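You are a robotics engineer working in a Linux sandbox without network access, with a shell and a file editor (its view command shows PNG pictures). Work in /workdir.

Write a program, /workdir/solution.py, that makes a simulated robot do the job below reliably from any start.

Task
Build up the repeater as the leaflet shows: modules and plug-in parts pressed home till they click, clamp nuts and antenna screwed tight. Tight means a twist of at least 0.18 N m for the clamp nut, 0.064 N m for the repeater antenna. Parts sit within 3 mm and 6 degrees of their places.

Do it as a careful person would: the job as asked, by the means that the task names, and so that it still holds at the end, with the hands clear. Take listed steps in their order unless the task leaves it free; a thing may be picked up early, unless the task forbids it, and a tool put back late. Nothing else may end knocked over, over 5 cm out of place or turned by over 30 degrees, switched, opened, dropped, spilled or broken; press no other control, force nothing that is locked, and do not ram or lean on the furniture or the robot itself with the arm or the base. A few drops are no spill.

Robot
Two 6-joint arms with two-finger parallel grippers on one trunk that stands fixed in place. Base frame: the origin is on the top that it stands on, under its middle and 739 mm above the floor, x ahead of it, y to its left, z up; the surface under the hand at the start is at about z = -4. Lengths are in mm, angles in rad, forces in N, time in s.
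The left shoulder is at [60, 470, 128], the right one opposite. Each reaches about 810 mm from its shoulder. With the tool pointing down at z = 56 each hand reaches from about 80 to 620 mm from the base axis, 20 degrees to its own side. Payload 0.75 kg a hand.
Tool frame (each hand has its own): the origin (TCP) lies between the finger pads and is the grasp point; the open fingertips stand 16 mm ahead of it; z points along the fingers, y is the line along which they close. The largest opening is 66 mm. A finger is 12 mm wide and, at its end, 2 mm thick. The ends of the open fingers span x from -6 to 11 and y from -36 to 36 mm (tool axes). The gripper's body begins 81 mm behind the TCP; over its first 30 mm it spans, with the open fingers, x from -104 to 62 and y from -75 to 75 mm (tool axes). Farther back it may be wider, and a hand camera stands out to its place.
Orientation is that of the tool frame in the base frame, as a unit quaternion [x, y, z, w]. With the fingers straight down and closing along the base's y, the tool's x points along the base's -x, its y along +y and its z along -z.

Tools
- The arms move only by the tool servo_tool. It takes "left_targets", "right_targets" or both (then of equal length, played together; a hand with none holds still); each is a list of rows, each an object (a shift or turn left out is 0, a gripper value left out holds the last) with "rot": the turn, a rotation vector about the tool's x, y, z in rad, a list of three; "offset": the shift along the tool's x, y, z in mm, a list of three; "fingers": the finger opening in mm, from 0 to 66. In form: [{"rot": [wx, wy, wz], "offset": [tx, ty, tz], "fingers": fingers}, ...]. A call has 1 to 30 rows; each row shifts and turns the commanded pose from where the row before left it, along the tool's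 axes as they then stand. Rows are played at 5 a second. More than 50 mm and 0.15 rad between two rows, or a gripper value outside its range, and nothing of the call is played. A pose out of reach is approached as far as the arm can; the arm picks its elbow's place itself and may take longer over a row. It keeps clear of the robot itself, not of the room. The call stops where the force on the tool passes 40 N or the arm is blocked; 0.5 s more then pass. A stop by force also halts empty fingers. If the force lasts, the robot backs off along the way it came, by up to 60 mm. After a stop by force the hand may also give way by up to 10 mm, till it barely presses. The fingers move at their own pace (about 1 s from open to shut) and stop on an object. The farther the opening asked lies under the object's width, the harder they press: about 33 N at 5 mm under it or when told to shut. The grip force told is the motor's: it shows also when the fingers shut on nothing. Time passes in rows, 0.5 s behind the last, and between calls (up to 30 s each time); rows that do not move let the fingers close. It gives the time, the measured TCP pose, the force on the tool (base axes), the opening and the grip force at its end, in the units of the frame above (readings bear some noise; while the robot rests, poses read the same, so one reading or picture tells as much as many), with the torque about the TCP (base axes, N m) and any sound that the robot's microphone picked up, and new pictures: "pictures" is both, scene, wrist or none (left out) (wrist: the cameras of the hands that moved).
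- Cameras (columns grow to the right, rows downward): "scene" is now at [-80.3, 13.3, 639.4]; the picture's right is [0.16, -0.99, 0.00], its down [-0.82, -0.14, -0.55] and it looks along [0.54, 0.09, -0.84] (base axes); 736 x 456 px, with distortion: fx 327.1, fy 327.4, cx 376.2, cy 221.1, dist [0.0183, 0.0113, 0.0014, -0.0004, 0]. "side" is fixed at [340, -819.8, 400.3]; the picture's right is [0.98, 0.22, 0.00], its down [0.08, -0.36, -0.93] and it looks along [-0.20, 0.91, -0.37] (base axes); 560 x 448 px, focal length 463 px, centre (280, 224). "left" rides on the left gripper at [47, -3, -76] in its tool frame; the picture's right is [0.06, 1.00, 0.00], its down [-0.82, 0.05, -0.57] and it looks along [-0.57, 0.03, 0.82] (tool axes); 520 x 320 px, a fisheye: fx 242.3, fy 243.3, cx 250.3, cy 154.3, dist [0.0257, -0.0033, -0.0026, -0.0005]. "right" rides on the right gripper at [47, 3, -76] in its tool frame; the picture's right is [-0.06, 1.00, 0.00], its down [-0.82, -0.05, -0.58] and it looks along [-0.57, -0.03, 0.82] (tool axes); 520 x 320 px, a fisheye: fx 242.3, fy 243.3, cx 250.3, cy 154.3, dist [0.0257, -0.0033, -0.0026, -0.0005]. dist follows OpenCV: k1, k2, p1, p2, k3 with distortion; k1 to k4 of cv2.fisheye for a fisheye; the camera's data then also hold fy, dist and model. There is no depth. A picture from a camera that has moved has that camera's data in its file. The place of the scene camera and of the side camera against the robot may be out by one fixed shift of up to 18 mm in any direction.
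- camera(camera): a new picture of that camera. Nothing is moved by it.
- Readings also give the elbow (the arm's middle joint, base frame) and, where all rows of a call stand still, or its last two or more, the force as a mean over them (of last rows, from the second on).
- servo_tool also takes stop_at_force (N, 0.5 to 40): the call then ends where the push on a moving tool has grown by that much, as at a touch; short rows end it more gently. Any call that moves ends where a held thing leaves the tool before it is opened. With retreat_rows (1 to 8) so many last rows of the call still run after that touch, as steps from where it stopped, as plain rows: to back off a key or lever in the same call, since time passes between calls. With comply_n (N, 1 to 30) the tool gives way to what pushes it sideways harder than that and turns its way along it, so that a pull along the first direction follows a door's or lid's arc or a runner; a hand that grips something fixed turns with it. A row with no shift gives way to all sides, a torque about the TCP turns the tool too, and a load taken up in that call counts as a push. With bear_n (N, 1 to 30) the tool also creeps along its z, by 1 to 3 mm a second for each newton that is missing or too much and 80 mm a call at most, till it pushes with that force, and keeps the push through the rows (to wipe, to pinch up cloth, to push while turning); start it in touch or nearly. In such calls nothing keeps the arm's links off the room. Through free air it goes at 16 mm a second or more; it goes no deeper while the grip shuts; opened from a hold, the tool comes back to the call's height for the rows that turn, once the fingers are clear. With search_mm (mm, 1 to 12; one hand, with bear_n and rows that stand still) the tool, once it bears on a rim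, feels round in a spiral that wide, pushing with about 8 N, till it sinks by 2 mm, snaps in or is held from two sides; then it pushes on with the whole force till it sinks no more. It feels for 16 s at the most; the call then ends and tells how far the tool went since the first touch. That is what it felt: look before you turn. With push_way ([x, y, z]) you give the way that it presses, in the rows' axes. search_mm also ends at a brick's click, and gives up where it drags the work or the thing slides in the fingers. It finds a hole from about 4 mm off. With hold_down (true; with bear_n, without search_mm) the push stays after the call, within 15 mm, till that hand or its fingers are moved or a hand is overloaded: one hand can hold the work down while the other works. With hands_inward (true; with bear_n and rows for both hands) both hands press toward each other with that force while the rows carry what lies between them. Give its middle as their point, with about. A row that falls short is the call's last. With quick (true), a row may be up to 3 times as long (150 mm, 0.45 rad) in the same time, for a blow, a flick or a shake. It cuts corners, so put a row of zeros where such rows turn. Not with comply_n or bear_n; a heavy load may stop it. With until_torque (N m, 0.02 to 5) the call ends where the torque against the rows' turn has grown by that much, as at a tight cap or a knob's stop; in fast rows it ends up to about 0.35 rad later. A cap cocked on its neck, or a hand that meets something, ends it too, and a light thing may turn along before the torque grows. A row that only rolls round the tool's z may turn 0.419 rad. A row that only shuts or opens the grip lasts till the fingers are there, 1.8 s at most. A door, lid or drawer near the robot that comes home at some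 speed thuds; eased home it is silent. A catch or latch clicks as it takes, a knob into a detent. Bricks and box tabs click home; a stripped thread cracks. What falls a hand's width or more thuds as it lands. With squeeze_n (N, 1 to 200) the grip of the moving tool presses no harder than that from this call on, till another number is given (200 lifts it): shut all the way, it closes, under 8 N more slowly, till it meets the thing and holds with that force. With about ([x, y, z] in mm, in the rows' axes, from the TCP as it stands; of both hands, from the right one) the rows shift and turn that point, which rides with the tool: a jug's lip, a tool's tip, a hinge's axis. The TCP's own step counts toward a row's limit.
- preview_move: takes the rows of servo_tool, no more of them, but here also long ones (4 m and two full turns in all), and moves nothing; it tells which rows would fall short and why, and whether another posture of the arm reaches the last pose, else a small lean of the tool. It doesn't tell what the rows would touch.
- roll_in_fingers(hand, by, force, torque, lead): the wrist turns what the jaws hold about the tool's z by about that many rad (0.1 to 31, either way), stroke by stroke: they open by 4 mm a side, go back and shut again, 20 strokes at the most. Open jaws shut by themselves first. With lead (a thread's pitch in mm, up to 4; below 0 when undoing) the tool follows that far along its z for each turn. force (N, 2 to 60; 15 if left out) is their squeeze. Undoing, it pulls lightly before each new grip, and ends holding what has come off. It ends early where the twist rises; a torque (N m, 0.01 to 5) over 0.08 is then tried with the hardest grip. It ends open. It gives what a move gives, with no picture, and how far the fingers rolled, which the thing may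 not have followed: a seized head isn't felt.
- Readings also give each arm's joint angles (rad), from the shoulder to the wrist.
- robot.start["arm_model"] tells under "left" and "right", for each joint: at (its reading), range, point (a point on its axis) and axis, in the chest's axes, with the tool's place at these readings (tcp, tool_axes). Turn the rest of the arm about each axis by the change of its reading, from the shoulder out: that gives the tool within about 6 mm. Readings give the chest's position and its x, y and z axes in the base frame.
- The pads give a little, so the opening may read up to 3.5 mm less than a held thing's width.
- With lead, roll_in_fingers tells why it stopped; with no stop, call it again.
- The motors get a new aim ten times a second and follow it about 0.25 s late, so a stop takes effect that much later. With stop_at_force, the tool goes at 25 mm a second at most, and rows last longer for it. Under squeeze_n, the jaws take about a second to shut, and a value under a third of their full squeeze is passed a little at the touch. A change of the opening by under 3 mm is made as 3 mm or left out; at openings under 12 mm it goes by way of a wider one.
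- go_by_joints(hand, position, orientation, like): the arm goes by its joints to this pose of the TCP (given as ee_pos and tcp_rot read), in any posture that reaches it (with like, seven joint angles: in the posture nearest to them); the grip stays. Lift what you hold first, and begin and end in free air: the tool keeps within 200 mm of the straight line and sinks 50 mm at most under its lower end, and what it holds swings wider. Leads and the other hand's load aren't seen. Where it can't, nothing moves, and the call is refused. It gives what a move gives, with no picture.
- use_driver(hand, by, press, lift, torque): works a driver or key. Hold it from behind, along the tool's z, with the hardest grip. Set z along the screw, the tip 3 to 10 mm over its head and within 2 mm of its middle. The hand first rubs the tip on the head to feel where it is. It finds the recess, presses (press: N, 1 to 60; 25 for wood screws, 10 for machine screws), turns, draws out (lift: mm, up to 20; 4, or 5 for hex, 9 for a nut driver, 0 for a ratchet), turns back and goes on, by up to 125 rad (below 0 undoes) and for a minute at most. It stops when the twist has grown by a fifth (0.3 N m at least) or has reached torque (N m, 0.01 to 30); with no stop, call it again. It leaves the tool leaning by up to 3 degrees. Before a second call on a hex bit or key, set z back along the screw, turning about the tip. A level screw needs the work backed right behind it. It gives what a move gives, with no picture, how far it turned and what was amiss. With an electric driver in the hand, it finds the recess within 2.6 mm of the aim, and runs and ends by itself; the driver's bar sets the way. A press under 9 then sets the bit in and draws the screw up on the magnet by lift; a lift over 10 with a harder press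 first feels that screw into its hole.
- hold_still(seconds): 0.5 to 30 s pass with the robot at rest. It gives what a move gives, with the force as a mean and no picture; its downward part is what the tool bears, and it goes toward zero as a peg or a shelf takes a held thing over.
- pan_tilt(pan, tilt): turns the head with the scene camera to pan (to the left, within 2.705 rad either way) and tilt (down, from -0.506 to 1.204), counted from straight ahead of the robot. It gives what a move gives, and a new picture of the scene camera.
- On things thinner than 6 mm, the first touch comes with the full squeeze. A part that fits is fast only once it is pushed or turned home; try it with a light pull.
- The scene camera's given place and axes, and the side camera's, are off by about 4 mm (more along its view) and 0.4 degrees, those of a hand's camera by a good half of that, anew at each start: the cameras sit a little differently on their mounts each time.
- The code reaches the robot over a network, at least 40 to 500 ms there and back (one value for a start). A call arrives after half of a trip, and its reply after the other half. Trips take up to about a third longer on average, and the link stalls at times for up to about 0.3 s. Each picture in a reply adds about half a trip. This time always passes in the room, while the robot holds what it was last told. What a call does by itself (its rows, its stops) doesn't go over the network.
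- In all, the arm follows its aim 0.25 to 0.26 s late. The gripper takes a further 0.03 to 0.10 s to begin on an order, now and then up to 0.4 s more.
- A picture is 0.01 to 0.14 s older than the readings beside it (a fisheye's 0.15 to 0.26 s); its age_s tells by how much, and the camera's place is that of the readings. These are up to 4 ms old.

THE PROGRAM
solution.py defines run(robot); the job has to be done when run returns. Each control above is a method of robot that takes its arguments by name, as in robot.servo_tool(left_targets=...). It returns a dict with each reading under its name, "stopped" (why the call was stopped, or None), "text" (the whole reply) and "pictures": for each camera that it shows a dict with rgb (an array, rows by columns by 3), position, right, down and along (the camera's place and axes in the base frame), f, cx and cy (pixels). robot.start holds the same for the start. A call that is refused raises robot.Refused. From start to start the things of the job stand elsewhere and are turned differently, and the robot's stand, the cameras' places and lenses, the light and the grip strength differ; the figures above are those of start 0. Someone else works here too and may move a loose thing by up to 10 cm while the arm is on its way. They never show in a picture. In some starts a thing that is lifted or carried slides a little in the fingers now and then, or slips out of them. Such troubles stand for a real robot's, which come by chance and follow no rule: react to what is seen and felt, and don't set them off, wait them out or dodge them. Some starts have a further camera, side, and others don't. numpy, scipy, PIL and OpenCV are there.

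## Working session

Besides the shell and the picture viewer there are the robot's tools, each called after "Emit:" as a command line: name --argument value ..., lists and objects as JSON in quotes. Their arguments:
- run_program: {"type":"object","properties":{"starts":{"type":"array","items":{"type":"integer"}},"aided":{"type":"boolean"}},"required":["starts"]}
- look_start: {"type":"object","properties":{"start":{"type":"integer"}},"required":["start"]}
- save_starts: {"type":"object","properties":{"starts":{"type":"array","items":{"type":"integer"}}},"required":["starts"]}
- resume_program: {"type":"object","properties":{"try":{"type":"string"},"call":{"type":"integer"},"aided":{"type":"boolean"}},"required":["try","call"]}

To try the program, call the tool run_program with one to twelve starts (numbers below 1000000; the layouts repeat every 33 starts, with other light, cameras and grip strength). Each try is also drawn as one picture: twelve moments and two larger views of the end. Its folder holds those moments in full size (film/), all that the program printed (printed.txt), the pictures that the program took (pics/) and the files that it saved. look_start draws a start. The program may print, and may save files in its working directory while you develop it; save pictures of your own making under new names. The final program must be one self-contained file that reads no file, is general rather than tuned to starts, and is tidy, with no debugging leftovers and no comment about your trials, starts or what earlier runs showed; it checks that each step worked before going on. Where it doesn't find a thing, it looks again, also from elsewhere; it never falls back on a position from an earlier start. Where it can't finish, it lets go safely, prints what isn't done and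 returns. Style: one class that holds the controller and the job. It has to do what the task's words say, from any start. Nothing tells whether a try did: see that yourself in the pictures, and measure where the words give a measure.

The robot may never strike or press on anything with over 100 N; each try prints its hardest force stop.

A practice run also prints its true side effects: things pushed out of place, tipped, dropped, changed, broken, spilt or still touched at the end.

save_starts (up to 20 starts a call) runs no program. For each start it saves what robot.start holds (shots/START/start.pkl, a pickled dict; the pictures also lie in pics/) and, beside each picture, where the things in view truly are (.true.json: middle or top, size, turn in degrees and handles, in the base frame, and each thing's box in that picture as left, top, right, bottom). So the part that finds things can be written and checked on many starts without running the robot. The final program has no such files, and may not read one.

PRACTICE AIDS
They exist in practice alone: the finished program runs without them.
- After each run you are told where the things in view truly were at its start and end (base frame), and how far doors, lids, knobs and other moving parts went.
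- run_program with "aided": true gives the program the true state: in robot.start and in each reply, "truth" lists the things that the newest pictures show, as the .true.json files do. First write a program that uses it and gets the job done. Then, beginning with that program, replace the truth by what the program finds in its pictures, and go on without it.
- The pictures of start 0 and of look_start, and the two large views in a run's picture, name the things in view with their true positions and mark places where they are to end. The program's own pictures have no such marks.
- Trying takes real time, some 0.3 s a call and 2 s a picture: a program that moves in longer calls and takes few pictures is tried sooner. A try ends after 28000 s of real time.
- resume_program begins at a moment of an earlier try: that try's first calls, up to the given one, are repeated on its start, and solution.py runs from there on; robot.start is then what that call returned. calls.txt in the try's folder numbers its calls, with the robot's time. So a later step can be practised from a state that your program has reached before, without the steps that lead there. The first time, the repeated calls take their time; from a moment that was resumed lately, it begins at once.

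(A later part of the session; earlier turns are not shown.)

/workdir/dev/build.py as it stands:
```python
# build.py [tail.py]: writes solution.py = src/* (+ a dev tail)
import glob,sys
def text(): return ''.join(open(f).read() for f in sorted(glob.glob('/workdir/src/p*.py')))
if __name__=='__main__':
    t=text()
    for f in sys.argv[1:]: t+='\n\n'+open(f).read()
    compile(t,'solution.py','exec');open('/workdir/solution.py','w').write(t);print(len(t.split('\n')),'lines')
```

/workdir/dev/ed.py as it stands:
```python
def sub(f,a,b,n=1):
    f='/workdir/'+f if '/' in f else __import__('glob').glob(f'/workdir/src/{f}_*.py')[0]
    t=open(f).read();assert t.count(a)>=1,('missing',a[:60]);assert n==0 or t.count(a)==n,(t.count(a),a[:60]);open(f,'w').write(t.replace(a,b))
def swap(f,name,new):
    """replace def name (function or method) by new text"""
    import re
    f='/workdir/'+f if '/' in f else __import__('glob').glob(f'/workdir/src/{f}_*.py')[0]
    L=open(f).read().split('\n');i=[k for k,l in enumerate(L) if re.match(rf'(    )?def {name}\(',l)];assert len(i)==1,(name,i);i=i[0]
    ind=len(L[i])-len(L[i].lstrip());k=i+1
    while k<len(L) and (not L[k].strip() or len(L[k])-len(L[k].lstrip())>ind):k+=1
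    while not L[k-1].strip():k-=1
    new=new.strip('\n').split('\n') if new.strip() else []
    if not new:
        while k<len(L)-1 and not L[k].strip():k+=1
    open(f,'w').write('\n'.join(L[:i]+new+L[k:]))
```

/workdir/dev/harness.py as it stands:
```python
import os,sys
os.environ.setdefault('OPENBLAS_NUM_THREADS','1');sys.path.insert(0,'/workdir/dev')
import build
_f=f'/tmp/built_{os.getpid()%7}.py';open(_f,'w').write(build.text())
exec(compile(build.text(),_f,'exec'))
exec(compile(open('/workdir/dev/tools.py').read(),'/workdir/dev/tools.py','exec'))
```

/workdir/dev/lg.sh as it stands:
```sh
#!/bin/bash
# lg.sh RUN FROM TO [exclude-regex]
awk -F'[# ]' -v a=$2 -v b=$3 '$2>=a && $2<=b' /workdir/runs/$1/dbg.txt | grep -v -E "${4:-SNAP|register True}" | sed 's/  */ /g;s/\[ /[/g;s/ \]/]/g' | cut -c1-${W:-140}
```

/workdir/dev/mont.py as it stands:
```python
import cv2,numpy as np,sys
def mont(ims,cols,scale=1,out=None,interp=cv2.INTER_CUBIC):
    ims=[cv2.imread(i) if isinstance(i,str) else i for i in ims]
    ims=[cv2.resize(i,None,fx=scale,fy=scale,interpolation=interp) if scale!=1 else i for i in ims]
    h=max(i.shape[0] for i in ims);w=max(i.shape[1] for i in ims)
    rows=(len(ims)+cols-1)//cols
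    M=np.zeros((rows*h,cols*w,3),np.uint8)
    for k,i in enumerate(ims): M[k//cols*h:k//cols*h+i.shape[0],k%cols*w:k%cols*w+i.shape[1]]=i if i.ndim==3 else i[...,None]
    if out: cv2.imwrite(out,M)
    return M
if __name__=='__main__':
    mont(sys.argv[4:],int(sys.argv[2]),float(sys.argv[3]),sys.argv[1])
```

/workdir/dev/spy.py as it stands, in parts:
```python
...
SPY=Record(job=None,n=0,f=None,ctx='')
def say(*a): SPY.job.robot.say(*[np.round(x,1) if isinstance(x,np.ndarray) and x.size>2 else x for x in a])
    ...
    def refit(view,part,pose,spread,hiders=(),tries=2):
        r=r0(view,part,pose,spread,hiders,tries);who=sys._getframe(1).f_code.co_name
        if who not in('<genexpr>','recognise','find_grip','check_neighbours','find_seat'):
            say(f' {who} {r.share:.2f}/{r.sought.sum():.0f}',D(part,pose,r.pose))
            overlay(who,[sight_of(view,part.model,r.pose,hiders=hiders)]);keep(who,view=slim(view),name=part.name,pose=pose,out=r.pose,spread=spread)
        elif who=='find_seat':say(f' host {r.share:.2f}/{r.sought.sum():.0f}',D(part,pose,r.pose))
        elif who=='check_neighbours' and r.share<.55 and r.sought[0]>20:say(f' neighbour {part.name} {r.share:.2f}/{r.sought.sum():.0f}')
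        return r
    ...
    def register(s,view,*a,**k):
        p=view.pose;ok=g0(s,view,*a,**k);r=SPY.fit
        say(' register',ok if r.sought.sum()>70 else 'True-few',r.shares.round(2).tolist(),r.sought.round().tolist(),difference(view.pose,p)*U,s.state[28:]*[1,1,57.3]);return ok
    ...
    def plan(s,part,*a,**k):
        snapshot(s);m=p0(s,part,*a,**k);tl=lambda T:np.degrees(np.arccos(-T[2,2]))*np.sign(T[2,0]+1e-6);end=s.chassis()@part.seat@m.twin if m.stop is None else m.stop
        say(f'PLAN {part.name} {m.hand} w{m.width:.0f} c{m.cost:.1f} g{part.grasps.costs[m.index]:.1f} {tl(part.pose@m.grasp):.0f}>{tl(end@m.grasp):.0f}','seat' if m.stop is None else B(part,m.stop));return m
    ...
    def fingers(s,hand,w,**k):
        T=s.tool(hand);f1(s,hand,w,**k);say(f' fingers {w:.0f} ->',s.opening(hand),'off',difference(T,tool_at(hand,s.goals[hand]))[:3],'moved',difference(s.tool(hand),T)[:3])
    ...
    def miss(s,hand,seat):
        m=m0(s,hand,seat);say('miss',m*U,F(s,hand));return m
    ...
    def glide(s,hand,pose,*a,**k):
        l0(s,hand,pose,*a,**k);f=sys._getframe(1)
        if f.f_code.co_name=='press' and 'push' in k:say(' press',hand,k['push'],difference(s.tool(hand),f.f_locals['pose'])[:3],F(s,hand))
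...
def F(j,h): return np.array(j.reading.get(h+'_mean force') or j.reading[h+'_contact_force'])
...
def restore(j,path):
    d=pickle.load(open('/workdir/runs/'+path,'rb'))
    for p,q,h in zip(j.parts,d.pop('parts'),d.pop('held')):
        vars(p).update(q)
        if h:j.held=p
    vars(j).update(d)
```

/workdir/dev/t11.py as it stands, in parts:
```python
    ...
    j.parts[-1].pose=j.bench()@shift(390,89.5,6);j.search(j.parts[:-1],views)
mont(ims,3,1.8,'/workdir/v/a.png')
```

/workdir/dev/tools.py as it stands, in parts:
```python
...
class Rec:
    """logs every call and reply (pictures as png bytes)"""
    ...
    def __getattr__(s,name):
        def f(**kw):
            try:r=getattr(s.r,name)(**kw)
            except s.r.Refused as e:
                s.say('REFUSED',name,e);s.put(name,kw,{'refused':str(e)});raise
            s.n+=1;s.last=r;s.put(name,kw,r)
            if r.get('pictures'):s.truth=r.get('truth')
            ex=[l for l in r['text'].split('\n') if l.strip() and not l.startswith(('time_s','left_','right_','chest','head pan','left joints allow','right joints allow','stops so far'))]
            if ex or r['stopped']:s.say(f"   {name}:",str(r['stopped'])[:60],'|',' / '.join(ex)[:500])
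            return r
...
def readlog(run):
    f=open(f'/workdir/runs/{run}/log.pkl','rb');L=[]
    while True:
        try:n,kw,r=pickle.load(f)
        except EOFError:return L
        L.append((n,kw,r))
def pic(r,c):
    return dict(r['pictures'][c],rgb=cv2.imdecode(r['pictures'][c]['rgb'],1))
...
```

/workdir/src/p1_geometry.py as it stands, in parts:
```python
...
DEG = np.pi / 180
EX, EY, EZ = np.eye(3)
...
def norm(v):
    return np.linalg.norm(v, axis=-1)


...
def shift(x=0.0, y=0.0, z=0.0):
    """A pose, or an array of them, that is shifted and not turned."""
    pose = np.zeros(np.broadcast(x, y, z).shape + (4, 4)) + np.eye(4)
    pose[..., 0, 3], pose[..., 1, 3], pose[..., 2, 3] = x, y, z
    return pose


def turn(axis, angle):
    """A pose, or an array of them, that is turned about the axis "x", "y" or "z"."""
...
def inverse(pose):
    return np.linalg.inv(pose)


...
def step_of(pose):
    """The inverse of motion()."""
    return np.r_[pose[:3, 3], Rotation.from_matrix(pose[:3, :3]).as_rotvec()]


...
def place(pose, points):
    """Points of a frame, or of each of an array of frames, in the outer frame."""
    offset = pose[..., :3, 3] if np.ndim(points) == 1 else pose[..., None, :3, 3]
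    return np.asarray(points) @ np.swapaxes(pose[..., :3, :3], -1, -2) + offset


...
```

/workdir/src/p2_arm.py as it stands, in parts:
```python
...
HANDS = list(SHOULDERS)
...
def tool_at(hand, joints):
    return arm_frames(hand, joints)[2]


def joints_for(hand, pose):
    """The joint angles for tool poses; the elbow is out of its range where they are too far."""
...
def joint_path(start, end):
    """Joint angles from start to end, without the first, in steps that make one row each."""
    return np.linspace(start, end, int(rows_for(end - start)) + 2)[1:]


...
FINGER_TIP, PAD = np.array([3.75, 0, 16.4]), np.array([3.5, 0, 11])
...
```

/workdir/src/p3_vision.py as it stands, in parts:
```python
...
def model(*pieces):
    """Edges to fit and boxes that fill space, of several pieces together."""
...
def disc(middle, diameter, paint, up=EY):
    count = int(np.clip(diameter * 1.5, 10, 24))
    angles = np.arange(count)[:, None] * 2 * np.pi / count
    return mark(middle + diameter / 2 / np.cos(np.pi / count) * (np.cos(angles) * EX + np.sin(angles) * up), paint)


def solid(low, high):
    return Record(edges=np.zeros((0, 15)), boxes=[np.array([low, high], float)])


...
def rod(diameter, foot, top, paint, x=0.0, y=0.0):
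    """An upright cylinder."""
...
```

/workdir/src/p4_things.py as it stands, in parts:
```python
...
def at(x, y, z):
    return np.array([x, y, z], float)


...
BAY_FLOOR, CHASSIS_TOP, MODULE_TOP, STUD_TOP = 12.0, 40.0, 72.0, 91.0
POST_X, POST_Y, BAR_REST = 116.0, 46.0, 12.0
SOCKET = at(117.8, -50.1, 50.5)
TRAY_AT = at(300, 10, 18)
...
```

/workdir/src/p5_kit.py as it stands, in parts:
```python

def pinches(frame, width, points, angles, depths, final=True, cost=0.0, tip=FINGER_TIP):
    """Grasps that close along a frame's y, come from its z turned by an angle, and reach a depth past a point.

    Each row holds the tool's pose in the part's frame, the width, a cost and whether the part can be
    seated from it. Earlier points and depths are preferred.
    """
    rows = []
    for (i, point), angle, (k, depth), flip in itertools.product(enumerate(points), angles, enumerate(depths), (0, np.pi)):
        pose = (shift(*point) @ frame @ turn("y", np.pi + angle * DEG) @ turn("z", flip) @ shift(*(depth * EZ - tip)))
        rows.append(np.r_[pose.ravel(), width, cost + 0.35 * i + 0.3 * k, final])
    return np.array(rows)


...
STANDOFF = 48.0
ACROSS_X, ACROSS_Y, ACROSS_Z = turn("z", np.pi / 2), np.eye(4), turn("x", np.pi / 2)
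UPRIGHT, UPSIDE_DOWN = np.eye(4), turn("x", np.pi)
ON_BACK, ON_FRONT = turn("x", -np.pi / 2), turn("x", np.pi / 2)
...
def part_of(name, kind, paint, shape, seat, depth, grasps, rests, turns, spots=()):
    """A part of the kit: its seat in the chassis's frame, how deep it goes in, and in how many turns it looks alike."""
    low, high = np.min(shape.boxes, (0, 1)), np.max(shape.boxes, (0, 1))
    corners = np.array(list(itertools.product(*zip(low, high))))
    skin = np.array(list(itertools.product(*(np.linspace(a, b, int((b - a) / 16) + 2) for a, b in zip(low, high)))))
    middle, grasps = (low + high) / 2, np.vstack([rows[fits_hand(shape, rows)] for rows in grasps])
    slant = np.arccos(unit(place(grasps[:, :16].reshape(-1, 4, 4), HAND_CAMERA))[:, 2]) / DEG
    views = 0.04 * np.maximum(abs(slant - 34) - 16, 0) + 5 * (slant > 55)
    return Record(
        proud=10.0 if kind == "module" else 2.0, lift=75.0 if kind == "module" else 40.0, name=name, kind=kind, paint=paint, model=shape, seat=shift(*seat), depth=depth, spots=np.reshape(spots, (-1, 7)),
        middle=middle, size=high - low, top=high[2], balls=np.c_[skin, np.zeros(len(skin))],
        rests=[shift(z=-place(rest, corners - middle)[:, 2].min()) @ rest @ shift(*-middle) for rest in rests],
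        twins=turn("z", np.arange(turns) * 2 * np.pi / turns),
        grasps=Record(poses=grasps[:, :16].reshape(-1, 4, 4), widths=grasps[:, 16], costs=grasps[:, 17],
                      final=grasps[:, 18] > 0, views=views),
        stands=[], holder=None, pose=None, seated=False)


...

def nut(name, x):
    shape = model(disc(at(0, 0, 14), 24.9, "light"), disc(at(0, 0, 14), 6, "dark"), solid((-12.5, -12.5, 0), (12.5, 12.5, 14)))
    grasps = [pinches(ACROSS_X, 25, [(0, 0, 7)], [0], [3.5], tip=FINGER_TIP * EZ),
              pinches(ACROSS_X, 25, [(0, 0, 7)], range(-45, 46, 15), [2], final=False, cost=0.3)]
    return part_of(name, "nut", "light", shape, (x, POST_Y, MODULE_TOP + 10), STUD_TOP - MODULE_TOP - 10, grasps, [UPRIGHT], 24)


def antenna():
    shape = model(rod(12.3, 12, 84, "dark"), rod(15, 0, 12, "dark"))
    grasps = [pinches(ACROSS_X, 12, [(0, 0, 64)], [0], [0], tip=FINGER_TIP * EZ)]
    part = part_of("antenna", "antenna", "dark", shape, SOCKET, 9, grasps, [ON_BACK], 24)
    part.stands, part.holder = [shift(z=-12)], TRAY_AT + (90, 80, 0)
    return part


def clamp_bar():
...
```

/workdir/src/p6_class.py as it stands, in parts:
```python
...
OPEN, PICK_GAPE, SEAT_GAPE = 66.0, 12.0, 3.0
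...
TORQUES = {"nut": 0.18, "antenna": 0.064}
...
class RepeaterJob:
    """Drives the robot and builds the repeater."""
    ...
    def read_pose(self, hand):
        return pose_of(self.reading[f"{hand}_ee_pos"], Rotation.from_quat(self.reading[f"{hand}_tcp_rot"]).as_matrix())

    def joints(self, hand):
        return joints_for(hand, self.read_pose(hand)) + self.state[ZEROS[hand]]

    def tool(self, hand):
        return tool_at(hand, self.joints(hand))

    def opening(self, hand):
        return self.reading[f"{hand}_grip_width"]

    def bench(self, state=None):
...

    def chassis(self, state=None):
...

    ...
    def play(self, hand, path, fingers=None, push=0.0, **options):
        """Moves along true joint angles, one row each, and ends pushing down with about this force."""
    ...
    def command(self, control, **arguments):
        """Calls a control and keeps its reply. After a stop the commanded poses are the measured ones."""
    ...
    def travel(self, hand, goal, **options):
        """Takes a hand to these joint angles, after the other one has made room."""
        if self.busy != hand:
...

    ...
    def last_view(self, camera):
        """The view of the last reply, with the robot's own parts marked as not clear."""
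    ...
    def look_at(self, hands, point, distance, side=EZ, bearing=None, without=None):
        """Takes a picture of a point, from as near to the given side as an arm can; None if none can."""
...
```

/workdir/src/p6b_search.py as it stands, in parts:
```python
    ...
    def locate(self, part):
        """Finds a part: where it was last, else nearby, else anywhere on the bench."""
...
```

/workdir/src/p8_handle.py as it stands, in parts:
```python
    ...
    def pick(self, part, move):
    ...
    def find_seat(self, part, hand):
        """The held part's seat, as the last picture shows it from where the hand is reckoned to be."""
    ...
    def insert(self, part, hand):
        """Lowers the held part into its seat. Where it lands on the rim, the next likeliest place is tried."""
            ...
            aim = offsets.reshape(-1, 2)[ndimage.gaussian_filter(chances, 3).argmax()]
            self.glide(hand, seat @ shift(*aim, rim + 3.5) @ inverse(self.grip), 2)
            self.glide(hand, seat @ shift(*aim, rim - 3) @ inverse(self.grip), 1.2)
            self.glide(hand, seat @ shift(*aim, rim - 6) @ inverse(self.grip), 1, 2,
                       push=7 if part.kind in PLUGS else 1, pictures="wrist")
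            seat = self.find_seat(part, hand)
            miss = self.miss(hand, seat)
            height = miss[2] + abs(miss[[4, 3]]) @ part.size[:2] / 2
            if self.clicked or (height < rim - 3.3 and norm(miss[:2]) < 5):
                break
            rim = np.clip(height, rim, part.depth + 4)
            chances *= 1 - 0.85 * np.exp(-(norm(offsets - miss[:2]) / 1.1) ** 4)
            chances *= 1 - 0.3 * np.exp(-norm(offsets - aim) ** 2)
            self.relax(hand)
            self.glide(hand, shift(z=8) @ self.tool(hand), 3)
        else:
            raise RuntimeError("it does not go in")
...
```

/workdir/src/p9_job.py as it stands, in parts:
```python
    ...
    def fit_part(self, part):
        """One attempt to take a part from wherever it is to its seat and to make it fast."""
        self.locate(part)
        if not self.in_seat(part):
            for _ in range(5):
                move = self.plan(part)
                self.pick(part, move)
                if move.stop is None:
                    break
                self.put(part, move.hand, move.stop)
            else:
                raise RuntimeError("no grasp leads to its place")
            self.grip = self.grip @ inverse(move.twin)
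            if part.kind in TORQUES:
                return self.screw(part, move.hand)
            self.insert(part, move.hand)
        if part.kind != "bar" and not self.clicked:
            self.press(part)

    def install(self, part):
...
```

```bash
cd /workdir && W=420 dev/lg.sh 013_start0 196 300; W=420 dev/lg.sh 013_start2 270 300; grep -c miss runs/013_start*/dbg.txt; grep -E "BEGIN" runs/013_start*/dbg.txt
```

```text
#198 587 fingers 20 -> 20.2 off [0. 0. 0.1] moved [0. 0. 0.]
#199 590 insert 0.91/26 [-0.2 -0. -0.8 -0.1 1.3 -0.]
#199 590 DONE clamp bar
#199 590 BEGIN left clamp nut
#202 607 inspect left clamp nut right 0.94 True [195. -191. 8.] [0. 0. 1.]
#202 607 PLAN left clamp nut left w25 c0.0 g0.0 -0>0 seat
#206 628 pick 0.89/41 [-0.3 0.5 -0.3 -0. 0.1 -0.7]
#209 633 fingers 0 -> 24.4 off [0.8 -0.3 0.6] moved [0.1 0.6 -2.3]
#210 635 grip 0.64/56 [-0.1 0.6 -0. -0.3 0. 0.] 
#211 642 grip 0.77/56 [0.1 -0. -0. 0.5 -0. -0.] 
#212 644 grip 0.73/56 [-0. 0.2 -0.1 0.4 0. 0.] 
#213 646 SCREW snap
#213 646 miss [-0.3 -0.5 12.2 0.1 -0.1 -0.] [-0.9 -1. 2.6]
#214 649 grip 0.77/56 [0.1 1.4 -0.3 0.6 0.1 0.] 
#214 649 miss [0.1 0.5 5.8 0.5 -0.2 -0.1] [0. -0.3 10.9]
#215 713 roll_in_fingers: None | fingers rolled: 4.869 / strokes: 4
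#215 713 miss [8.1 -2. -0.1 -1. -1.3 -100.] [4.7 -3.2 0.5]
#215 713 65.6 [-0.01, 0.09, 0.02] [-0.7 0.1 1.9 0. 1.2 1.]
#270 788 grip 0.63/54 [0.1 0.2 -0.7 0.1 -0.1 0.] 
#272 797 grip 0.68/54 [0. 0.1 -0.1 0.1 0. -0.] 
#273 799 grip 0.71/54 [-0. 0. 0.1 0.5 0.1 0.] 
#274 801 SCREW snap
#274 801 miss [0.4 0.3 12.6 0.3 -0.1 -0.2] [1.3 -1.7 4.5]
#275 803 grip 0.72/54 [0. 0.1 -0.3 0.6 -0.1 0.] 
#275 803 miss [0.3 0.8 5.6 0.9 -0.3 -0.2] [-2.2 2.8 5.9]
#276 876 roll_in_fingers: None | fingers rolled: 8.744 / strokes: 7
#276 876 miss [-0.9 -1.2 6.2 3. 4.8 162.7] [-1. 1. 0.8]
#276 876 66.0 [0.16, 0.21, 0.03] [-0.8 0.2 1.7 -0. 1.3 2.6]
runs/013_start0/dbg.txt:11
runs/013_start2/dbg.txt:17
runs/013_start0/dbg.txt:#19 79 BEGIN power module
runs/013_start0/dbg.txt:#57 197 BEGIN receiver module
runs/013_start0/dbg.txt:#94 309 BEGIN control module
runs/013_start0/dbg.txt:#131 419 BEGIN transmitter module
runs/013_start0/dbg.txt:#169 528 BEGIN clamp bar
runs/013_start0/dbg.txt:#199 590 BEGIN left clamp nut
runs/013_start2/dbg.txt:#19 81 BEGIN power module
runs/013_start2/dbg.txt:#77 261 BEGIN receiver module
runs/013_start2/dbg.txt:#116 374 BEGIN control module
runs/013_start2/dbg.txt:#153 485 BEGIN transmitter module
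runs/013_start2/dbg.txt:#193 611 BEGIN clamp bar
runs/013_start2/dbg.txt:#248 717 BEGIN left clamp nut
```

```bash
cd /workdir && cat > dev/t13.py <<'E'
from harness import *
L=readlog(sys.argv[1])
for n in sys.argv[2:]:
    n=int(n);print(n,L[n][0],{k:v for k,v in L[n][1].items() if 'targets' not in k});print('\n'.join(l for l in L[n][2]['text'].split('\n') if not l.startswith(('chest','head','right_','right j'))));print([k for k in L[n][2].keys() if not k.startswith(('left','right'))])
E
python dev/t13.py 013_start0 215 216; python dev/t13.py 013_start2 276; tail -3 runs/013_start0/calls.txt | cut -c1-300; ls runs/013_start0/film
```

```text
215 roll_in_fingers {'hand': 'left', 'by': 12.56, 'force': 15, 'torque': 0.27, 'lead': 1.5}
time_s: 713.1
left_ee_pos: [327.1, 247.0, 96.3]
left_tcp_rot: [0.753, 0.658, -0.019, 0.0]
left_contact_force: [4.5, -3.2, 0.8]
left_mean force: [4.73, -3.18, 0.5]
left_wrist_torque: [-0.01, 0.09, 0.02]
left_grip_width: 65.6
left_grasp_force: 0.0
left_joint angles: [0.675, 0.061, 0.0, 1.95, 0.04, 1.138, -1.047]
left_elbow: [121.0, 421.1, 424.0]
fingers rolled: 4.869
strokes: 4
['stopped', 'text', 'time_s', 'chest position', 'chest axes', 'head pan, tilt', 'fingers rolled', 'strokes', 'truth', 'pictures']
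216 camera {'camera': 'left'}
taken
['stopped', 'text', 'taken', 'truth', 'pictures']
276 roll_in_fingers {'hand': 'left', 'by': 12.56, 'force': 15, 'torque': 0.27, 'lead': 1.5}
time_s: 875.6
left_ee_pos: [328.8, 166.9, 105.8]
left_tcp_rot: [0.986, -0.163, -0.016, -0.012]
left_contact_force: [-0.8, 1.7, 1.5]
left_mean force: [-0.99, 1.0, 0.77]
left_wrist_torque: [0.16, 0.21, 0.03]
left_grip_width: 66.0
left_grasp_force: 0.1
left_joint angles: [0.845, 0.243, 0.0, 1.667, 0.0, 1.271, -2.627]
left_elbow: [146.1, 372.9, 405.0]
fingers rolled: 8.744
strokes: 7
['stopped', 'text', 'time_s', 'chest position', 'chest axes', 'head pan, tilt', 'fingers rolled', 'strokes', 'truth', 'pictures']
214 648.8 s servo_tool
215 713.1 s roll_in_fingers
216 713.5 s camera
00_0s.png
01_20s.png
02_54s.png
03_88s.png
04_119s.png
05_160s.png
06_213s.png
07_270s.png
08_343s.png
09_431s.png
10_565s.png
11_714s.png
```

```bash
cd /workdir && cat > dev/pics.py <<'E'
# pics.py cols scale RUN:n,n -> v/a.png  (pictures in the replies of these calls)
from harness import *
ims=[]
for a in sys.argv[3:]:
    r,ns=a.split(':');L=readlog(r)
    for n in ns.split(','):
        rep=L[int(n)][2]
        for c in rep['pictures']:
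            im=(255*(pic(rep,c)['rgb'][...,::-1]/255)**.75).astype(np.uint8).copy();cv2.putText(im,f'{r[4:]} #{n}',(4,14),0,.45,(255,255,255),1);ims.append(im)
mont(ims,int(sys.argv[1]),float(sys.argv[2]),'/workdir/v/a.png',cv2.INTER_CUBIC)
E
python dev/pics.py 3 1 013_start0:212,214,216 013_start2:273,275,277
```

```text
(no output)
```

View /workdir/v/a.png

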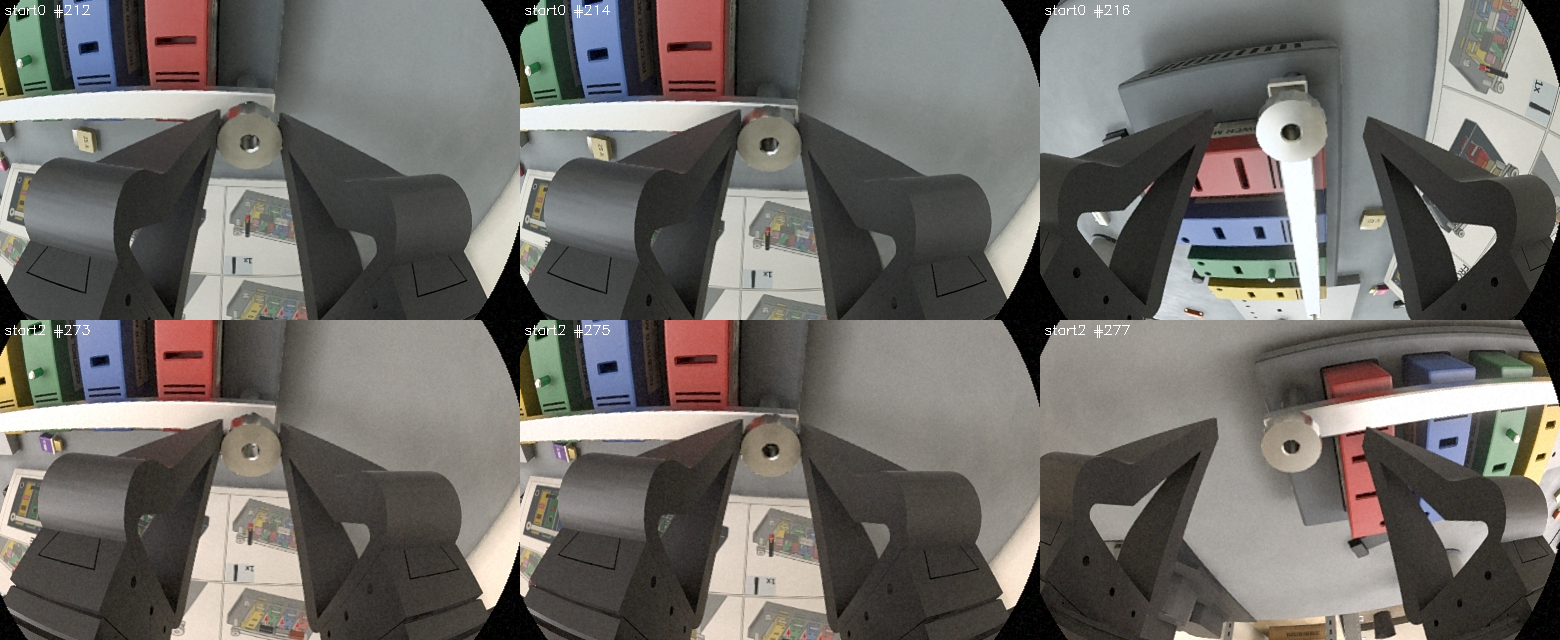

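```bash
cd /workdir && sed -i "s/s.n+=1;s.last=r;s.put(name,kw,r)/s.n+=1;s.last=r if 'time_s' in r else s.last;s.put(name,kw,r)/" dev/tools.py && cat > dev/x2.py <<'E'
def run(robot):
    robot=Rec(robot);j=SPY.job=RepeaterJob(robot);restore(j,'013_start0/snap/213.pkl');p=j.held;h='left'
    seat=j.chassis()@p.seat
    j.glide(h,seat@shift(z=p.depth-4)@inverse(j.grip),1.2,2,push=3,pictures='wrist');seat=j.find_seat(p,h);j.miss(h,seat)
    say('grip',step_of(j.grip)*U,'tool z',j.tool(h)[:3,2]*57.3)
    j.held=None;total=0
    def roll(a,rest=0,**k):
        n=int(abs(a)/.41)+1;j.command('servo_tool',left_targets=[{'rot':[0,0,a/n]}]*n+[{}]*rest,**k)
        if not j.reading['stopped']:j.aims[h]=j.aims[h]@turn('z',a);j.goals[h]=joints_for(h,tool_at(h,j.goals[h])@turn('z',a))
    def log(t):
        say(t,'%.1f'%total,'q6 %.3f'%j.joints(h)[5],'lag %.0f'%(1e3*(joints_for(h,j.aims[h])-joints_for(h,j.read_pose(h)))[5]),place(inverse(seat),j.tool(h)[:3,3]),F(j,h),j.reading[h+'_wrist_torque'][2],j.opening(h),j.reading[h+'_grasp_force'])
    sgn=np.sign(joints_for(h,j.tool(h)@turn('z',.1))[5]-j.joints(h)[5]);say('sign',sgn);log('start')
    j.fingers(h,0,squeeze_n=15);done=False
    for k in range(9):
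        while sgn*j.joints(h)[5]<2.2:
            roll(.8,2);total+=.8;log(' roll')
            if abs(j.reading[h+'_wrist_torque'][2])>.2:done+=1
            if done>2:break
        j.fingers(h,36,pictures='wrist');v=j.last_view(h);v.lenient=True;j.register(v)
        p.pose=refit(v,p,p.pose,np.array([.3,.3,3,.01,.01,.001])).pose;hh=step_of(inverse(j.chassis()@p.seat)@p.pose)[:3];say('height',hh)
        if done>2:break
        roll(-sgn*(sgn*j.joints(h)[5]+2.6)*sgn)
        T=tool_at(h,j.goals[h]);T=shift(*(place(seat,at(0,0,hh[2]+19.9))-T[:3,3]))@T
        j.glide(h,T,2,2);log('back');j.fingers(h,0);log('shut')
    j.glide(h,j.tool(h)@shift(z=-STANDOFF),6,2,pictures='wrist')
E
python dev/build.py dev/spy.py dev/x2.py
```

```text
1722 lines
```

Emit:
resume_program --try "013_start0" --call 213

```text
start 0: the program ran to its end; ended at 838 s after 98 calls; force stops 0; side effects: none; picture: runs/014_start0/film.png
truly, at the start (base frame, mm): clamp bar middle [161.0, 145.0, 13.0], turned -85.0 degrees; power module middle [397.0, 431.0, 12.0], turned -105.0 degrees; receiver module middle [53.0, 224.0, 12.0], turned -87.0 degrees; control module middle [349.0, 658.0, 12.0], turned -66.0 degrees; transmitter module middle [250.0, 441.0, 12.0], turned 163.0 degrees; orange link plug middle [68.0, -215.0, 2.0], turned -21.0 degrees; white link plug middle [44.0, 114.0, 2.0], turned 87.0 degrees; black link plug middle [518.0, -197.0, 2.0], turned -178.0 degrees; purple channel crystal middle [196.0, -341.0, 1.0], turned 0.0 degrees; teal channel crystal middle [156.0, -282.0, 1.0], turned 41.0 degrees; pink channel crystal middle [445.0, -99.0, 1.0], turned 82.0 degrees; brown channel crystal middle [174.0, -83.0, 1.0], turned 15.0 degrees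; blade fuse middle [404.0, 89.0, 0.0], turned 170.0 degrees; blade fuse middle [280.0, -305.0, 0.0], turned -114.0 degrees; plan key middle [222.0, -251.0, 27.0], turned -89.0 degrees; squelch knob middle [161.0, -22.0, 5.0], turned -41.0 degrees
truly, at the end (base frame, mm): clamp bar middle [346.0, 130.0, 73.0], turned -96.0 degrees; power module middle [310.0, 212.0, 38.0], turned -96.0 degrees; receiver module middle [304.0, 160.0, 38.0], turned -96.0 degrees; control module middle [298.0, 108.0, 43.0], turned -96.0 degrees; transmitter module middle [293.0, 57.0, 38.0], turned -96.0 degrees; orange link plug middle [68.0, -215.0, 2.0], turned -21.0 degrees; white link plug middle [44.0, 114.0, 2.0], turned 87.0 degrees; black link plug middle [518.0, -197.0, 2.0], turned -178.0 degrees; purple channel crystal middle [196.0, -341.0, 1.0], turned 0.0 degrees; teal channel crystal middle [156.0, -282.0, 1.0], turned 41.0 degrees; pink channel crystal middle [445.0, -99.0, 1.0], turned 82.0 degrees; brown channel crystal middle [174.0, -83.0, 1.0], turned 15.0 degrees; blade fuse middle [404.0, 89.0, 0.0], turned 170.0 degrees; blade fuse middle [280.0, -305.0, 0.0], turned -114.0 degrees; plan key middle [222.0, -251.0, 27.0], turned -89.0 degrees; squelch knob middle [161.0, -22.0, 5.0], turned -41.0 degrees
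```

```bash
cd /workdir && W=150 dev/lg.sh 014_start0 0 100 "SNAP| run "
```

```text
#1 650 register True [0.0, 0.0, 0.76, 0.79, 0.78, 0.0] [0.0, 0.0, 62.0, 63.0, 42.0, 0.0] [0. -0.1 -0.1 -0. 0. -0.] [-0.4 0.1 0.2]
#1 650 grip 0.78/56 [0.1 1.3 -0.3 0.6 0.1 0.] 
#1 650 miss [0.1 0.5 5.7 0.5 -0.1 -0.1] [-0.5 -0.6 10.5]
#1 650 grip [-1.3 -0.1 18.6 -126.7 126.5 -1.4] tool z [-0.8 -0.1 -57.3]
#1 650 sign 1.0
#1 650 start 0.0 q6 -0.675 lag -1 [-0. -0.5 24.3] [-0.5 -0.6 10.5] 0.0 24.2 33.1
#2 651 fingers 0 -> 24.4 off [-1. 0.1 1.1] moved [-0.1 0. -0.1]
#3 653 roll 0.8 q6 0.118 lag 6 [-0.6 -0.4 24.] [-1.4 0.6 6.4] 0.01 24.4 17.2
#4 654 roll 1.6 q6 0.914 lag 10 [-1.1 0.5 23.7] [-0.5 0.5 8.4] 0.05 24.4 17.3
#5 656 roll 2.4 q6 1.722 lag 2 [-0.8 1. 23.5] [-0.8 0.6 6.4] 0.05 24.4 17.3
#6 658 roll 3.2 q6 2.517 lag 7 [-0.1 1.3 23.5] [0.3 -0.9 4.4] 0.01 24.4 17.0
#7 659 fingers 36 -> 36.4 off [0.8 0.3 0.3] moved [-0.3 -0. -1.1]
#7 659 register True [0.51, 0.89, 0.81, 0.92, 0.84, 0.71] [9.0, 19.0, 29.0, 18.0, 28.0, 28.0] [-0.2 -0.2 -0.5 0.1 0.1 -0.] [-0.6 0.1 0.1]
#7 659 height [0.1 0.1 5.7]
#9 665 back 3.2 q6 -2.605 lag 2 [-0.8 0.8 26.] [1.6 -0.6 -5.7] -0.01 36.4 0.0
#10 667 fingers 0 -> 24.8 off [0.8 0.9 0.4] moved [-0.4 -0.5 0.5]
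#10 667 shut 3.2 q6 -2.604 lag 1 [-0.4 0.4 26.5] [2.8 -2.1 -1.7] -0.01 24.8 12.6
#11 668 roll 4.0 q6 -1.814 lag 11 [-0.4 0.6 26.5] [3.1 -1.7 -1.8] 0.06 24.8 13.0
#12 670 roll 4.8 q6 -1.006 lag 3 [-0.3 0.5 26.5] [2. -1.7 -1.6] 0.03 24.8 11.9
#13 672 roll 5.6 q6 -0.210 lag 7 [-0.1 0.5 26.5] [1.7 -1.7 -0.7] 0.09 24.6 15.8
#14 674 roll 6.4 q6 0.588 lag 9 [-0. 0.3 26.5] [0.9 -1.5 -4.5] 0.06 24.6 16.1
#15 676 roll 7.2 q6 1.392 lag 5 [-0.2 0.2 26.5] [2.5 -1.7 -3.1] 0.14 24.4 15.7
#16 677 roll 8.0 q6 2.191 lag 7 [-0.4 0.3 26.5] [-0.7 0.3 -5.] 0.09 24.4 15.4
#17 679 roll 8.8 q6 2.995 lag 2 [-0.4 0.3 26.5] [3.7 -3.4 -3.2] 0.0 24.4 15.0
#18 680 fingers 36 -> 35.6 off [0.2 0.4 0.9] moved [0.2 -0. 1.1]
#18 680 register True [0.14, 0.0, 0.92, 0.89, 0.8, 0.76] [4.0, 0.0, 30.0, 78.0, 75.0, 11.0] [-0.3 -0.3 -0.2 0. 0. -0.] [-0.8 0.1 0.1]
#18 680 height [0.3 -0.2 4.8]
#20 686 back 8.8 q6 -2.598 lag -0 [-0.3 -0.5 25.6] [0.2 -0.1 2.8] 0.01 35.6 0.1
#21 688 fingers 0 -> 25.2 off [-0.5 0.3 0.9] moved [0.4 1.1 -1.7]
#21 688 shut 8.8 q6 -2.597 lag -1 [-1.4 -0.1 23.9] [1. -0.9 3.4] -0.03 25.2 13.3
#22 690 roll 9.6 q6 -1.810 lag 11 [-1.4 0.9 23.6] [1.3 0. -0.1] 0.03 25.2 13.2
#23 691 roll 10.4 q6 -1.004 lag 6 [-0.6 1.3 23.8] [1.9 -1.1 0.2] 0.06 25.2 12.4
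#24 693 roll 11.2 q6 -0.202 lag 4 [0.5 1.1 23.6] [2. -2. -0.3] -0.01 25.2 12.5
#25 694 roll 12.0 q6 0.597 lag 5 [0.7 0.5 23.4] [-1.1 0.1 0.] 0.02 25.2 13.1
#26 696 roll 12.8 q6 1.392 lag 10 [0.6 -0. 23.5] [-1.1 0. 0.1] 0.05 25.2 12.5
#27 698 roll 13.6 q6 2.194 lag 8 [0.1 -0.4 23.3] [0.7 -0.4 0.4] 0.09 25.2 12.5
#28 700 roll 14.4 q6 2.997 lag 5 [-0.5 -0.3 23.3] [-1.6 0.8 1.6] 0.03 25.2 13.4
#29 701 fingers 36 -> 36.2 off [-0.3 0.5 -1.4] moved [-0. 0. 0.]
#29 701 register True [0.0, 0.0, 0.92, 0.88, 0.82, 0.75] [0.0, 0.0, 30.0, 76.0, 72.0, 10.0] [-0.2 -0.1 -0. 0. 0. -0.] [-0.8 0.2 0.1]
#29 701 height [0.4 -0.4 3.7]
#31 706 back 14.4 q6 -2.598 lag -5 [-0.6 -0.7 23.3] [0.6 -0.2 3.1] -0.06 36.2 0.0
#32 708 fingers 0 -> 25.2 off [-0.7 0.6 -0.3] moved [0.7 0.1 -0.4]
#32 708 shut 14.4 q6 -2.598 lag -4 [-0.7 0. 22.9] [-0.4 0.4 2.7] -0.01 25.2 12.3
#33 710 roll 15.2 q6 -1.799 lag -3 [-1.1 0.8 22.7] [0.5 -0.4 2.4] -0.02 24.8 16.0
#34 712 roll 16.0 q6 -1.001 lag -1 [-0.6 1.8 22.9] [1.8 -1. 0.7] -0.06 24.6 15.0
#35 714 roll 16.8 q6 -0.212 lag 10 [0.6 1.5 22.5] [3.1 -2.7 1.3] 0.0 24.6 14.9
#36 715 roll 17.6 q6 0.591 lag 6 [1.1 0.7 22.6] [-0.9 -0.4 0.2] 0.04 24.6 14.6
#37 717 roll 18.4 q6 1.397 lag 1 [1. -0.1 22.4] [-0.4 -0.1 4.4] 0.02 24.6 14.7
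#38 719 roll 19.2 q6 2.197 lag 1 [0.2 -0.9 22.3] [-1.9 0.4 1.3] 0.03 24.6 15.2
#39 720 roll 20.0 q6 2.995 lag 3 [-0.7 -0.6 22.] [-2.1 1.2 1.2] 0.03 24.6 15.2
#40 722 fingers 36 -> 35.6 off [-0.7 0.7 -1.6] moved [0. 0. 0.]
#40 722 register True [0.0, 0.0, 0.93, 0.9, 0.79, 0.71] [0.0, 0.0, 30.0, 78.0, 70.0, 9.0] [-0.1 -0.1 -0.1 0. -0. -0.] [-0.8 0.2 0.1]
#40 722 height [0.3 -0.5 2.5]
#42 727 back 20.0 q6 -2.594 lag -3 [-1.1 0.2 21.7] [1.7 -1.5 3.1] -0.07 35.6 0.1
#43 729 fingers 0 -> 25.2 off [0.2 1.1 -0.7] moved [-0.3 -0.1 -0.5]
#43 729 shut 20.0 q6 -2.593 lag -4 [-1. -0.1 21.2] [1.7 -1.1 3.9] 0.01 25.2 12.5
#44 731 roll 20.8 q6 -1.801 lag 4 [-1. 0.7 20.9] [1.2 -1. -0.4] -0.02 25.2 12.2
#45 732 roll 21.6 q6 -0.997 lag -0 [-0.5 1.2 20.8] [-0.2 0.1 -0.1] 0.0 25.2 12.5
#46 734 roll 22.4 q6 -0.206 lag 9 [0.1 0.8 20.8] [1.2 -1.5 0.1] 0.05 25.2 12.2
#47 736 roll 23.2 q6 0.597 lag 6 [0.3 0.4 20.8] [-0.9 0.4 0.2] 0.09 25.2 11.8
#48 737 roll 24.0 q6 1.399 lag 4 [0.2 0.1 20.6] [-1.2 0.3 -0.] 0.04 25.2 12.5
#49 739 roll 24.8 q6 2.197 lag 6 [-0.1 -0.1 20.5] [-0.1 -0.1 0.7] -0.01 25.2 12.8
#50 741 roll 25.6 q6 2.999 lag 4 [-0.5 -0.1 20.7] [-1. 0.5 1.4] 0.03 25.0 16.4
#51 742 fingers 36 -> 36.0 off [-0.1 0.5 -1.8] moved [0. 0. 0.]
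#51 742 register True [0.0, 0.0, 0.92, 0.87, 0.8, 0.71] [0.0, 0.0, 28.0, 75.0, 70.0, 8.0] [-0. -0. -0. 0. 0. -0.] [-0.8 0.2 0.1]
#51 742 height [0.2 -0.6 1.7]
#53 748 back 25.6 q6 -2.593 lag -3 [-1. -0.6 20.4] [0.9 -0. 2.8] -0.04 36.0 0.1
#54 750 fingers 0 -> 25.2 off [-0.6 1. -1.2] moved [0.3 0.1 0.]
#54 750 shut 25.6 q6 -2.594 lag -1 [-1.1 -0.2 20.4] [0.7 -0. 2.1] -0.01 25.2 12.4
#55 751 roll 26.4 q6 -1.802 lag 6 [-1.2 0.8 20.3] [1.2 -0.3 0.4] 0.06 25.2 12.4
#56 753 roll 27.2 q6 -0.999 lag 4 [-0.6 1.4 20.2] [1.7 -1.4 0.4] -0.01 25.2 12.6
#57 755 roll 28.0 q6 -0.203 lag 7 [0.1 1. 20.2] [1.3 -1.4 1.3] 0.06 25.0 15.8
#58 756 roll 28.8 q6 0.597 lag 8 [0.1 0.5 20.3] [2. -1.7 0.8] 0.08 24.8 15.2
#59 758 roll 29.6 q6 1.405 lag -0 [-0.3 0.5 20.2] [2.3 -1.8 1.6] -0.05 24.6 14.6
#60 760 roll 30.4 q6 2.199 lag 5 [-0.2 0.5 20.2] [2. -1.4 -0.1] 0.05 24.6 14.4
#61 761 roll 31.2 q6 2.994 lag 11 [-0.1 0.2 20.3] [-0.7 0.2 -0.2] 0.12 24.4 14.1
#62 763 fingers 36 -> 35.6 off [0.2 0.1 -1.3] moved [-0. 0. 0.]
#62 763 register True [0.0, 0.0, 0.92, 0.87, 0.81, 0.7] [0.0, 0.0, 32.0, 75.0, 70.0, 8.0] [0. -0. 0.1 -0. -0. -0.] [-0.8 0.2 0.1]
#62 763 height [0.3 -0.6 1.1]
#64 769 back 31.2 q6 -2.590 lag -6 [-0.4 -0.8 19.8] [-0.3 -0.3 1.2] -0.05 35.6 0.0
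#65 770 fingers 0 -> 25.2 off [-0.8 0.4 -1.2] moved [0.7 0.6 0.]
#65 770 shut 31.2 q6 -2.594 lag -2 [-1. -0.1 19.8] [1.1 -0.9 2.3] 0.01 25.2 12.6
#66 772 roll 32.0 q6 -1.804 lag 9 [-0.9 0.6 19.5] [1.9 -1.1 0.] 0.07 25.2 12.8
#67 774 roll 32.8 q6 -0.999 lag 3 [-0.4 1.1 19.5] [2.2 -2. 0.3] 0.07 25.0 12.3
#68 776 roll 33.6 q6 -0.200 lag 4 [0.2 0.8 19.5] [1.3 -1.2 0.1] 0.01 24.8 15.9
#69 778 roll 34.4 q6 0.599 lag 6 [0.5 0.4 19.5] [1.3 -1.8 0.1] 0.06 24.8 16.3
#70 779 roll 35.2 q6 1.396 lag 8 [0.5 0.1 19.1] [0. -0.2 -0.] 0.08 24.8 15.9
#71 781 roll 36.0 q6 2.199 lag 5 [0.2 -0.1 19.] [-0.1 -0.2 1.6] 0.05 24.8 15.5
#72 782 roll 36.8 q6 2.999 lag 5 [-0.4 0. 19.2] [-0.4 0.3 0.9] 0.08 24.6 16.2
#73 784 fingers 36 -> 35.6 off [-0. 0.4 -1.8] moved [-0. 0.1 0.]
#73 784 register True [0.0, 0.0, 0.93, 0.87, 0.79, 0.67] [0.0, 0.0, 28.0, 77.0, 69.0, 7.0] [0. -0.1 0. -0. -0. 0.] [-0.9 0.2 0.]
#73 784 height [0.3 -0.6 -0.1]
#75 789 back 36.8 q6 -2.598 lag -6 [-1.2 -0. 19.2] [0.2 0. 1.7] -0.03 35.6 0.0
#76 791 fingers 0 -> 25.2 off [-0.1 1.2 -0.6] moved [-0.2 -0.2 -0.5]
#76 791 shut 36.8 q6 -2.602 lag -2 [-1. -0.2 18.7] [1.9 -1.1 3.4] 0.03 25.2 12.3
#77 793 roll 37.6 q6 -1.808 lag 4 [-1. 0.7 18.6] [2.4 -1.6 0.1] 0.03 25.2 13.0
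#78 795 roll 38.4 q6 -1.000 lag -4 [-0.5 1.2 18.5] [1.3 -0.9 0.6] 0.01 25.2 12.5
#79 796 roll 39.2 q6 -0.205 lag 1 [-0.1 0.8 18.6] [-0.2 -0.4 -0.1] 0.06 25.2 12.3
#80 798 roll 40.0 q6 0.588 lag 8 [0.2 0.4 18.6] [0.4 -0.8 -0.2] 0.11 25.2 12.0
#81 800 roll 40.8 q6 1.386 lag 10 [0.2 0.2 18.4] [1.5 -1.4 0.6] 0.08 25.2 12.8
#82 801 roll 41.6 q6 2.182 lag 14 [-0.4 1.1 18.5] [2.1 -2.2 0.3] 0.09 24.4 14.3
#83 803 roll 42.4 q6 2.979 lag 17 [1.8 3.5 18.6] [5. -4.7 -0.1] 0.17 24.4 13.1
#84 805 fingers 36 -> 36.2 off [3.5 -1.8 -1.2] moved [0.2 0.1 -0.]
#84 805 register True [0.0, 0.0, 0.94, 0.9, 0.81, 0.66] [0.0, 0.0, 16.0, 64.0, 72.0, 11.0] [0. -0. -0.1 0. 0. 0.] [-1. 0.2 0.]
#84 805 height [0.5 -0.8 -0.9]
#86 811 back 42.4 q6 -2.576 lag -10 [-1.3 -0.9 16.8] [2.3 -1.7 2.1] -0.07 36.2 0.0
#87 813 fingers 0 -> 24.8 off [-0.9 1.2 -2.2] moved [0.8 0.4 0.]
#87 813 shut 42.4 q6 -2.585 lag -2 [-1.6 -0.1 16.8] [0.4 -0.2 0.5] 0.01 24.8 12.4
#88 814 roll 43.2 q6 -1.796 lag 10 [-3.9 2. 16.9] [1.2 1.3 0.3] 0.18 25.2 13.8
#89 816 roll 44.0 q6 -0.999 lag 12 [-0.4 0.7 17.1] [0.1 0.2 1.2] 0.13 24.6 16.3
#90 818 roll 44.8 q6 -0.199 lag 13 [-1.1 -2.2 16.7] [-4.1 2.6 3.1] 0.17 24.8 13.9
#91 820 roll 45.6 q6 0.604 lag 9 [-4.9 -1.3 15.2] [-2.2 2.9 1.4] 0.06 24.6 12.6
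#92 822 roll 46.4 q6 1.418 lag -4 [-12.6 7. 15.1] [2.3 6.1 -0.1] 0.01 16.4 5.4
#93 823 servo_tool: stopped in row 4 (left hand): the held thing left the tool; | stopped in row 4 (left hand): the held thing left the tool; the comm
#93 823 roll 47.2 q6 2.202 lag 0 [-12.6 14.6 17.3] [10.3 2.6 -4.] -0.01 0.0 25.7
#94 825 fingers 36 -> 36.0 off [0. 0. 0.] moved [0.2 0.4 0.]
#94 825 register True [0.0, 0.79, 0.88, 0.76, 0.0, 0.0] [0.0, 14.0, 67.0, 16.0, 0.0, 0.0] [0.1 -0.3 -0. -0. -0.1 -0.1] [-0.9 -0. 0.]
#94 825 height [0.1 -0.7 -0.3]
#96 832 back 47.2 q6 -2.656 lag -1 [6.3 -7.4 22.3] [1.9 -5.9 -3.1] -0.01 35.2 0.1
#97 835 fingers 0 -> 0.0 off [-7.3 -6.4 2.6] moved [5.6 6.4 0.9]
#97 835 shut 47.2 q6 -2.664 lag 6 [0. -1.7 23.1] [2.5 -2.3 -3.1] 0.04 0.0 1.2
```

```bash
cd /workdir
python - <<'E'
import sys;sys.path.insert(0,'dev')
from ed import *
sub('p5',', final=True, cost=0.0, tip=FINGER_TIP):',', final=True, cost=0.0):')
sub('p5','pose = (shift(*point) @ frame @ turn("y", np.pi + angle * DEG) @ turn("z", flip) @ shift(*(depth * EZ - tip)))','pose = shift(*point) @ frame @ turn("y", np.pi + angle * DEG) @ turn("z", flip) @ shift(*(depth * EZ - FINGER_TIP))')
swap('p5','nut','''
def nut(name, x):
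    shape = model(disc(at(0, 0, 14), 24.9, "light"), disc(at(0, 0, 14), 6, "dark"), solid((-12.5, -12.5, 0), (12.5, 12.5, 14)))
    grasps = [pinches(ACROSS_X, 25, [(0, 0, 7)], range(-45, 46, 15), [3.5, 2, 0])]
    return part_of(name, "nut", "light", shape, (x, POST_Y, MODULE_TOP + 10), STUD_TOP - MODULE_TOP - 10, grasps, [UPRIGHT], 24)
''')
swap('p5','antenna','''
def antenna():
    shape = model(rod(12.3, 12, 84, "dark"), rod(15, 0, 12, "dark"))
    grasps = [pinches(ACROSS_X, 12, [(0, 0, 60), (0, 0, 45)], range(-75, 76, 15), [3])]
    part = part_of("antenna", "antenna", "dark", shape, SOCKET, 9, grasps, [ON_BACK], 24)
    part.stands, part.holder = [shift(z=-12)], TRAY_AT + (90, 80, 0)
    return part
''')
swap('p8','screw','''
    def screw(self, part):
        """Turns a part down its thread, stroke by stroke, till the twist has twice passed the one asked for."""
        hold = shift(z=max(part.top - 24, 3)) @ turn("y", np.pi) @ shift(*-FINGER_TIP)
        seat, height, stops = self.chassis() @ part.seat, part.proud, 0
        hand = max(HANDS, key=lambda hand: joints_for(hand, seat @ hold)[2])
        yaws = joints_for(hand, seat @ hold)[5] + np.linspace(2, -2, 30)
        self.travel(hand, joints_for(hand, seat @ shift(z=STANDOFF) @ turn("z", yaws[0]) @ hold), fingers=OPEN, pictures="wrist")
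        for _ in range(18):
            view = self.last_view(hand)
            view.lenient = True
            result = refit(view, part, seat @ shift(z=height), np.array([1, 1, 1.5, 0.01, 0.01, 0.001]))
            say('height', step_of(inverse(self.chassis() @ part.seat) @ result.pose)[:3])
            poses = seat @ shift(z=height - np.linspace(0, 0.64, 30)) @ turn("z", yaws) @ hold
            self.play(hand, joint_path(self.goals[hand], joints_for(hand, poses[0])), fingers=part.size[0] + PICK_GAPE)
            self.fingers(hand, 0)
            try:
                self.play(hand, joints_for(hand, poses[1:]), push=2, until_torque=1.15 * TORQUES[part.kind])
                height -= 0.64
            except RuntimeError:
                stops += 1
            say('stroke', place(inverse(self.tool(hand)), place(seat, height * EZ)), F(self, hand), self.reading[hand + '_wrist_torque'][2], self.opening(hand), self.reading[hand + '_grasp_force'], '%.2f' % self.joints(hand)[5])
            self.fingers(hand, part.size[0] + PICK_GAPE, pictures="wrist")
            if stops > 3:
                break
        self.glide(hand, self.tool(hand) @ shift(z=-STANDOFF), 6)
''')
sub('p8','if self.clicked or (height < rim - 3.3 and norm(miss[:2]) < 5):','if self.clicked or (height < rim - min(3.3, (part.depth - part.proud) / 2) and norm(miss[:2]) < 5):')
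sub('p5','proud=10.0 if kind == "module" else 2.0, lift=75.0 if kind == "module" else 40.0, name=name,','proud={"module": 10.0, "nut": 5.7, "antenna": 5.7}.get(kind, 2.0), lift=75.0 if kind == "module" else 40.0,\n        name=name,')
sub('p9','''            if part.kind in TORQUES:
                return self.screw(part, move.hand)
            self.insert(part, move.hand)
        if part.kind != "bar" and not self.clicked:''','''            self.insert(part, move.hand)
        if part.kind in TORQUES:
            self.screw(part)
        elif part.kind != "bar" and not self.clicked:''')
E
cat > dev/x2.py <<'E'
def run(robot):
    robot=Rec(robot);j=SPY.job=RepeaterJob(robot);restore(j,'013_start0/snap/213.pkl');p=j.held;h='left'
    j.clicked=False;j.insert(p,h);j.screw(p);p.pose,p.seated=j.chassis()@p.seat,True
    p=j.parts[-1];j.locate(p);m=j.plan(p);j.pick(p,m);j.grip=j.grip@inverse(m.twin);j.insert(p,m.hand);j.screw(p)
    j.look_at(HANDS,place(p.pose,at(0,0,10)),130,side=place(j.bench(),at(.3,-1,.5))-j.bench()[:3,3],without=p)
E
python dev/build.py dev/spy.py dev/x2.py
```

```text
1722 lines
```

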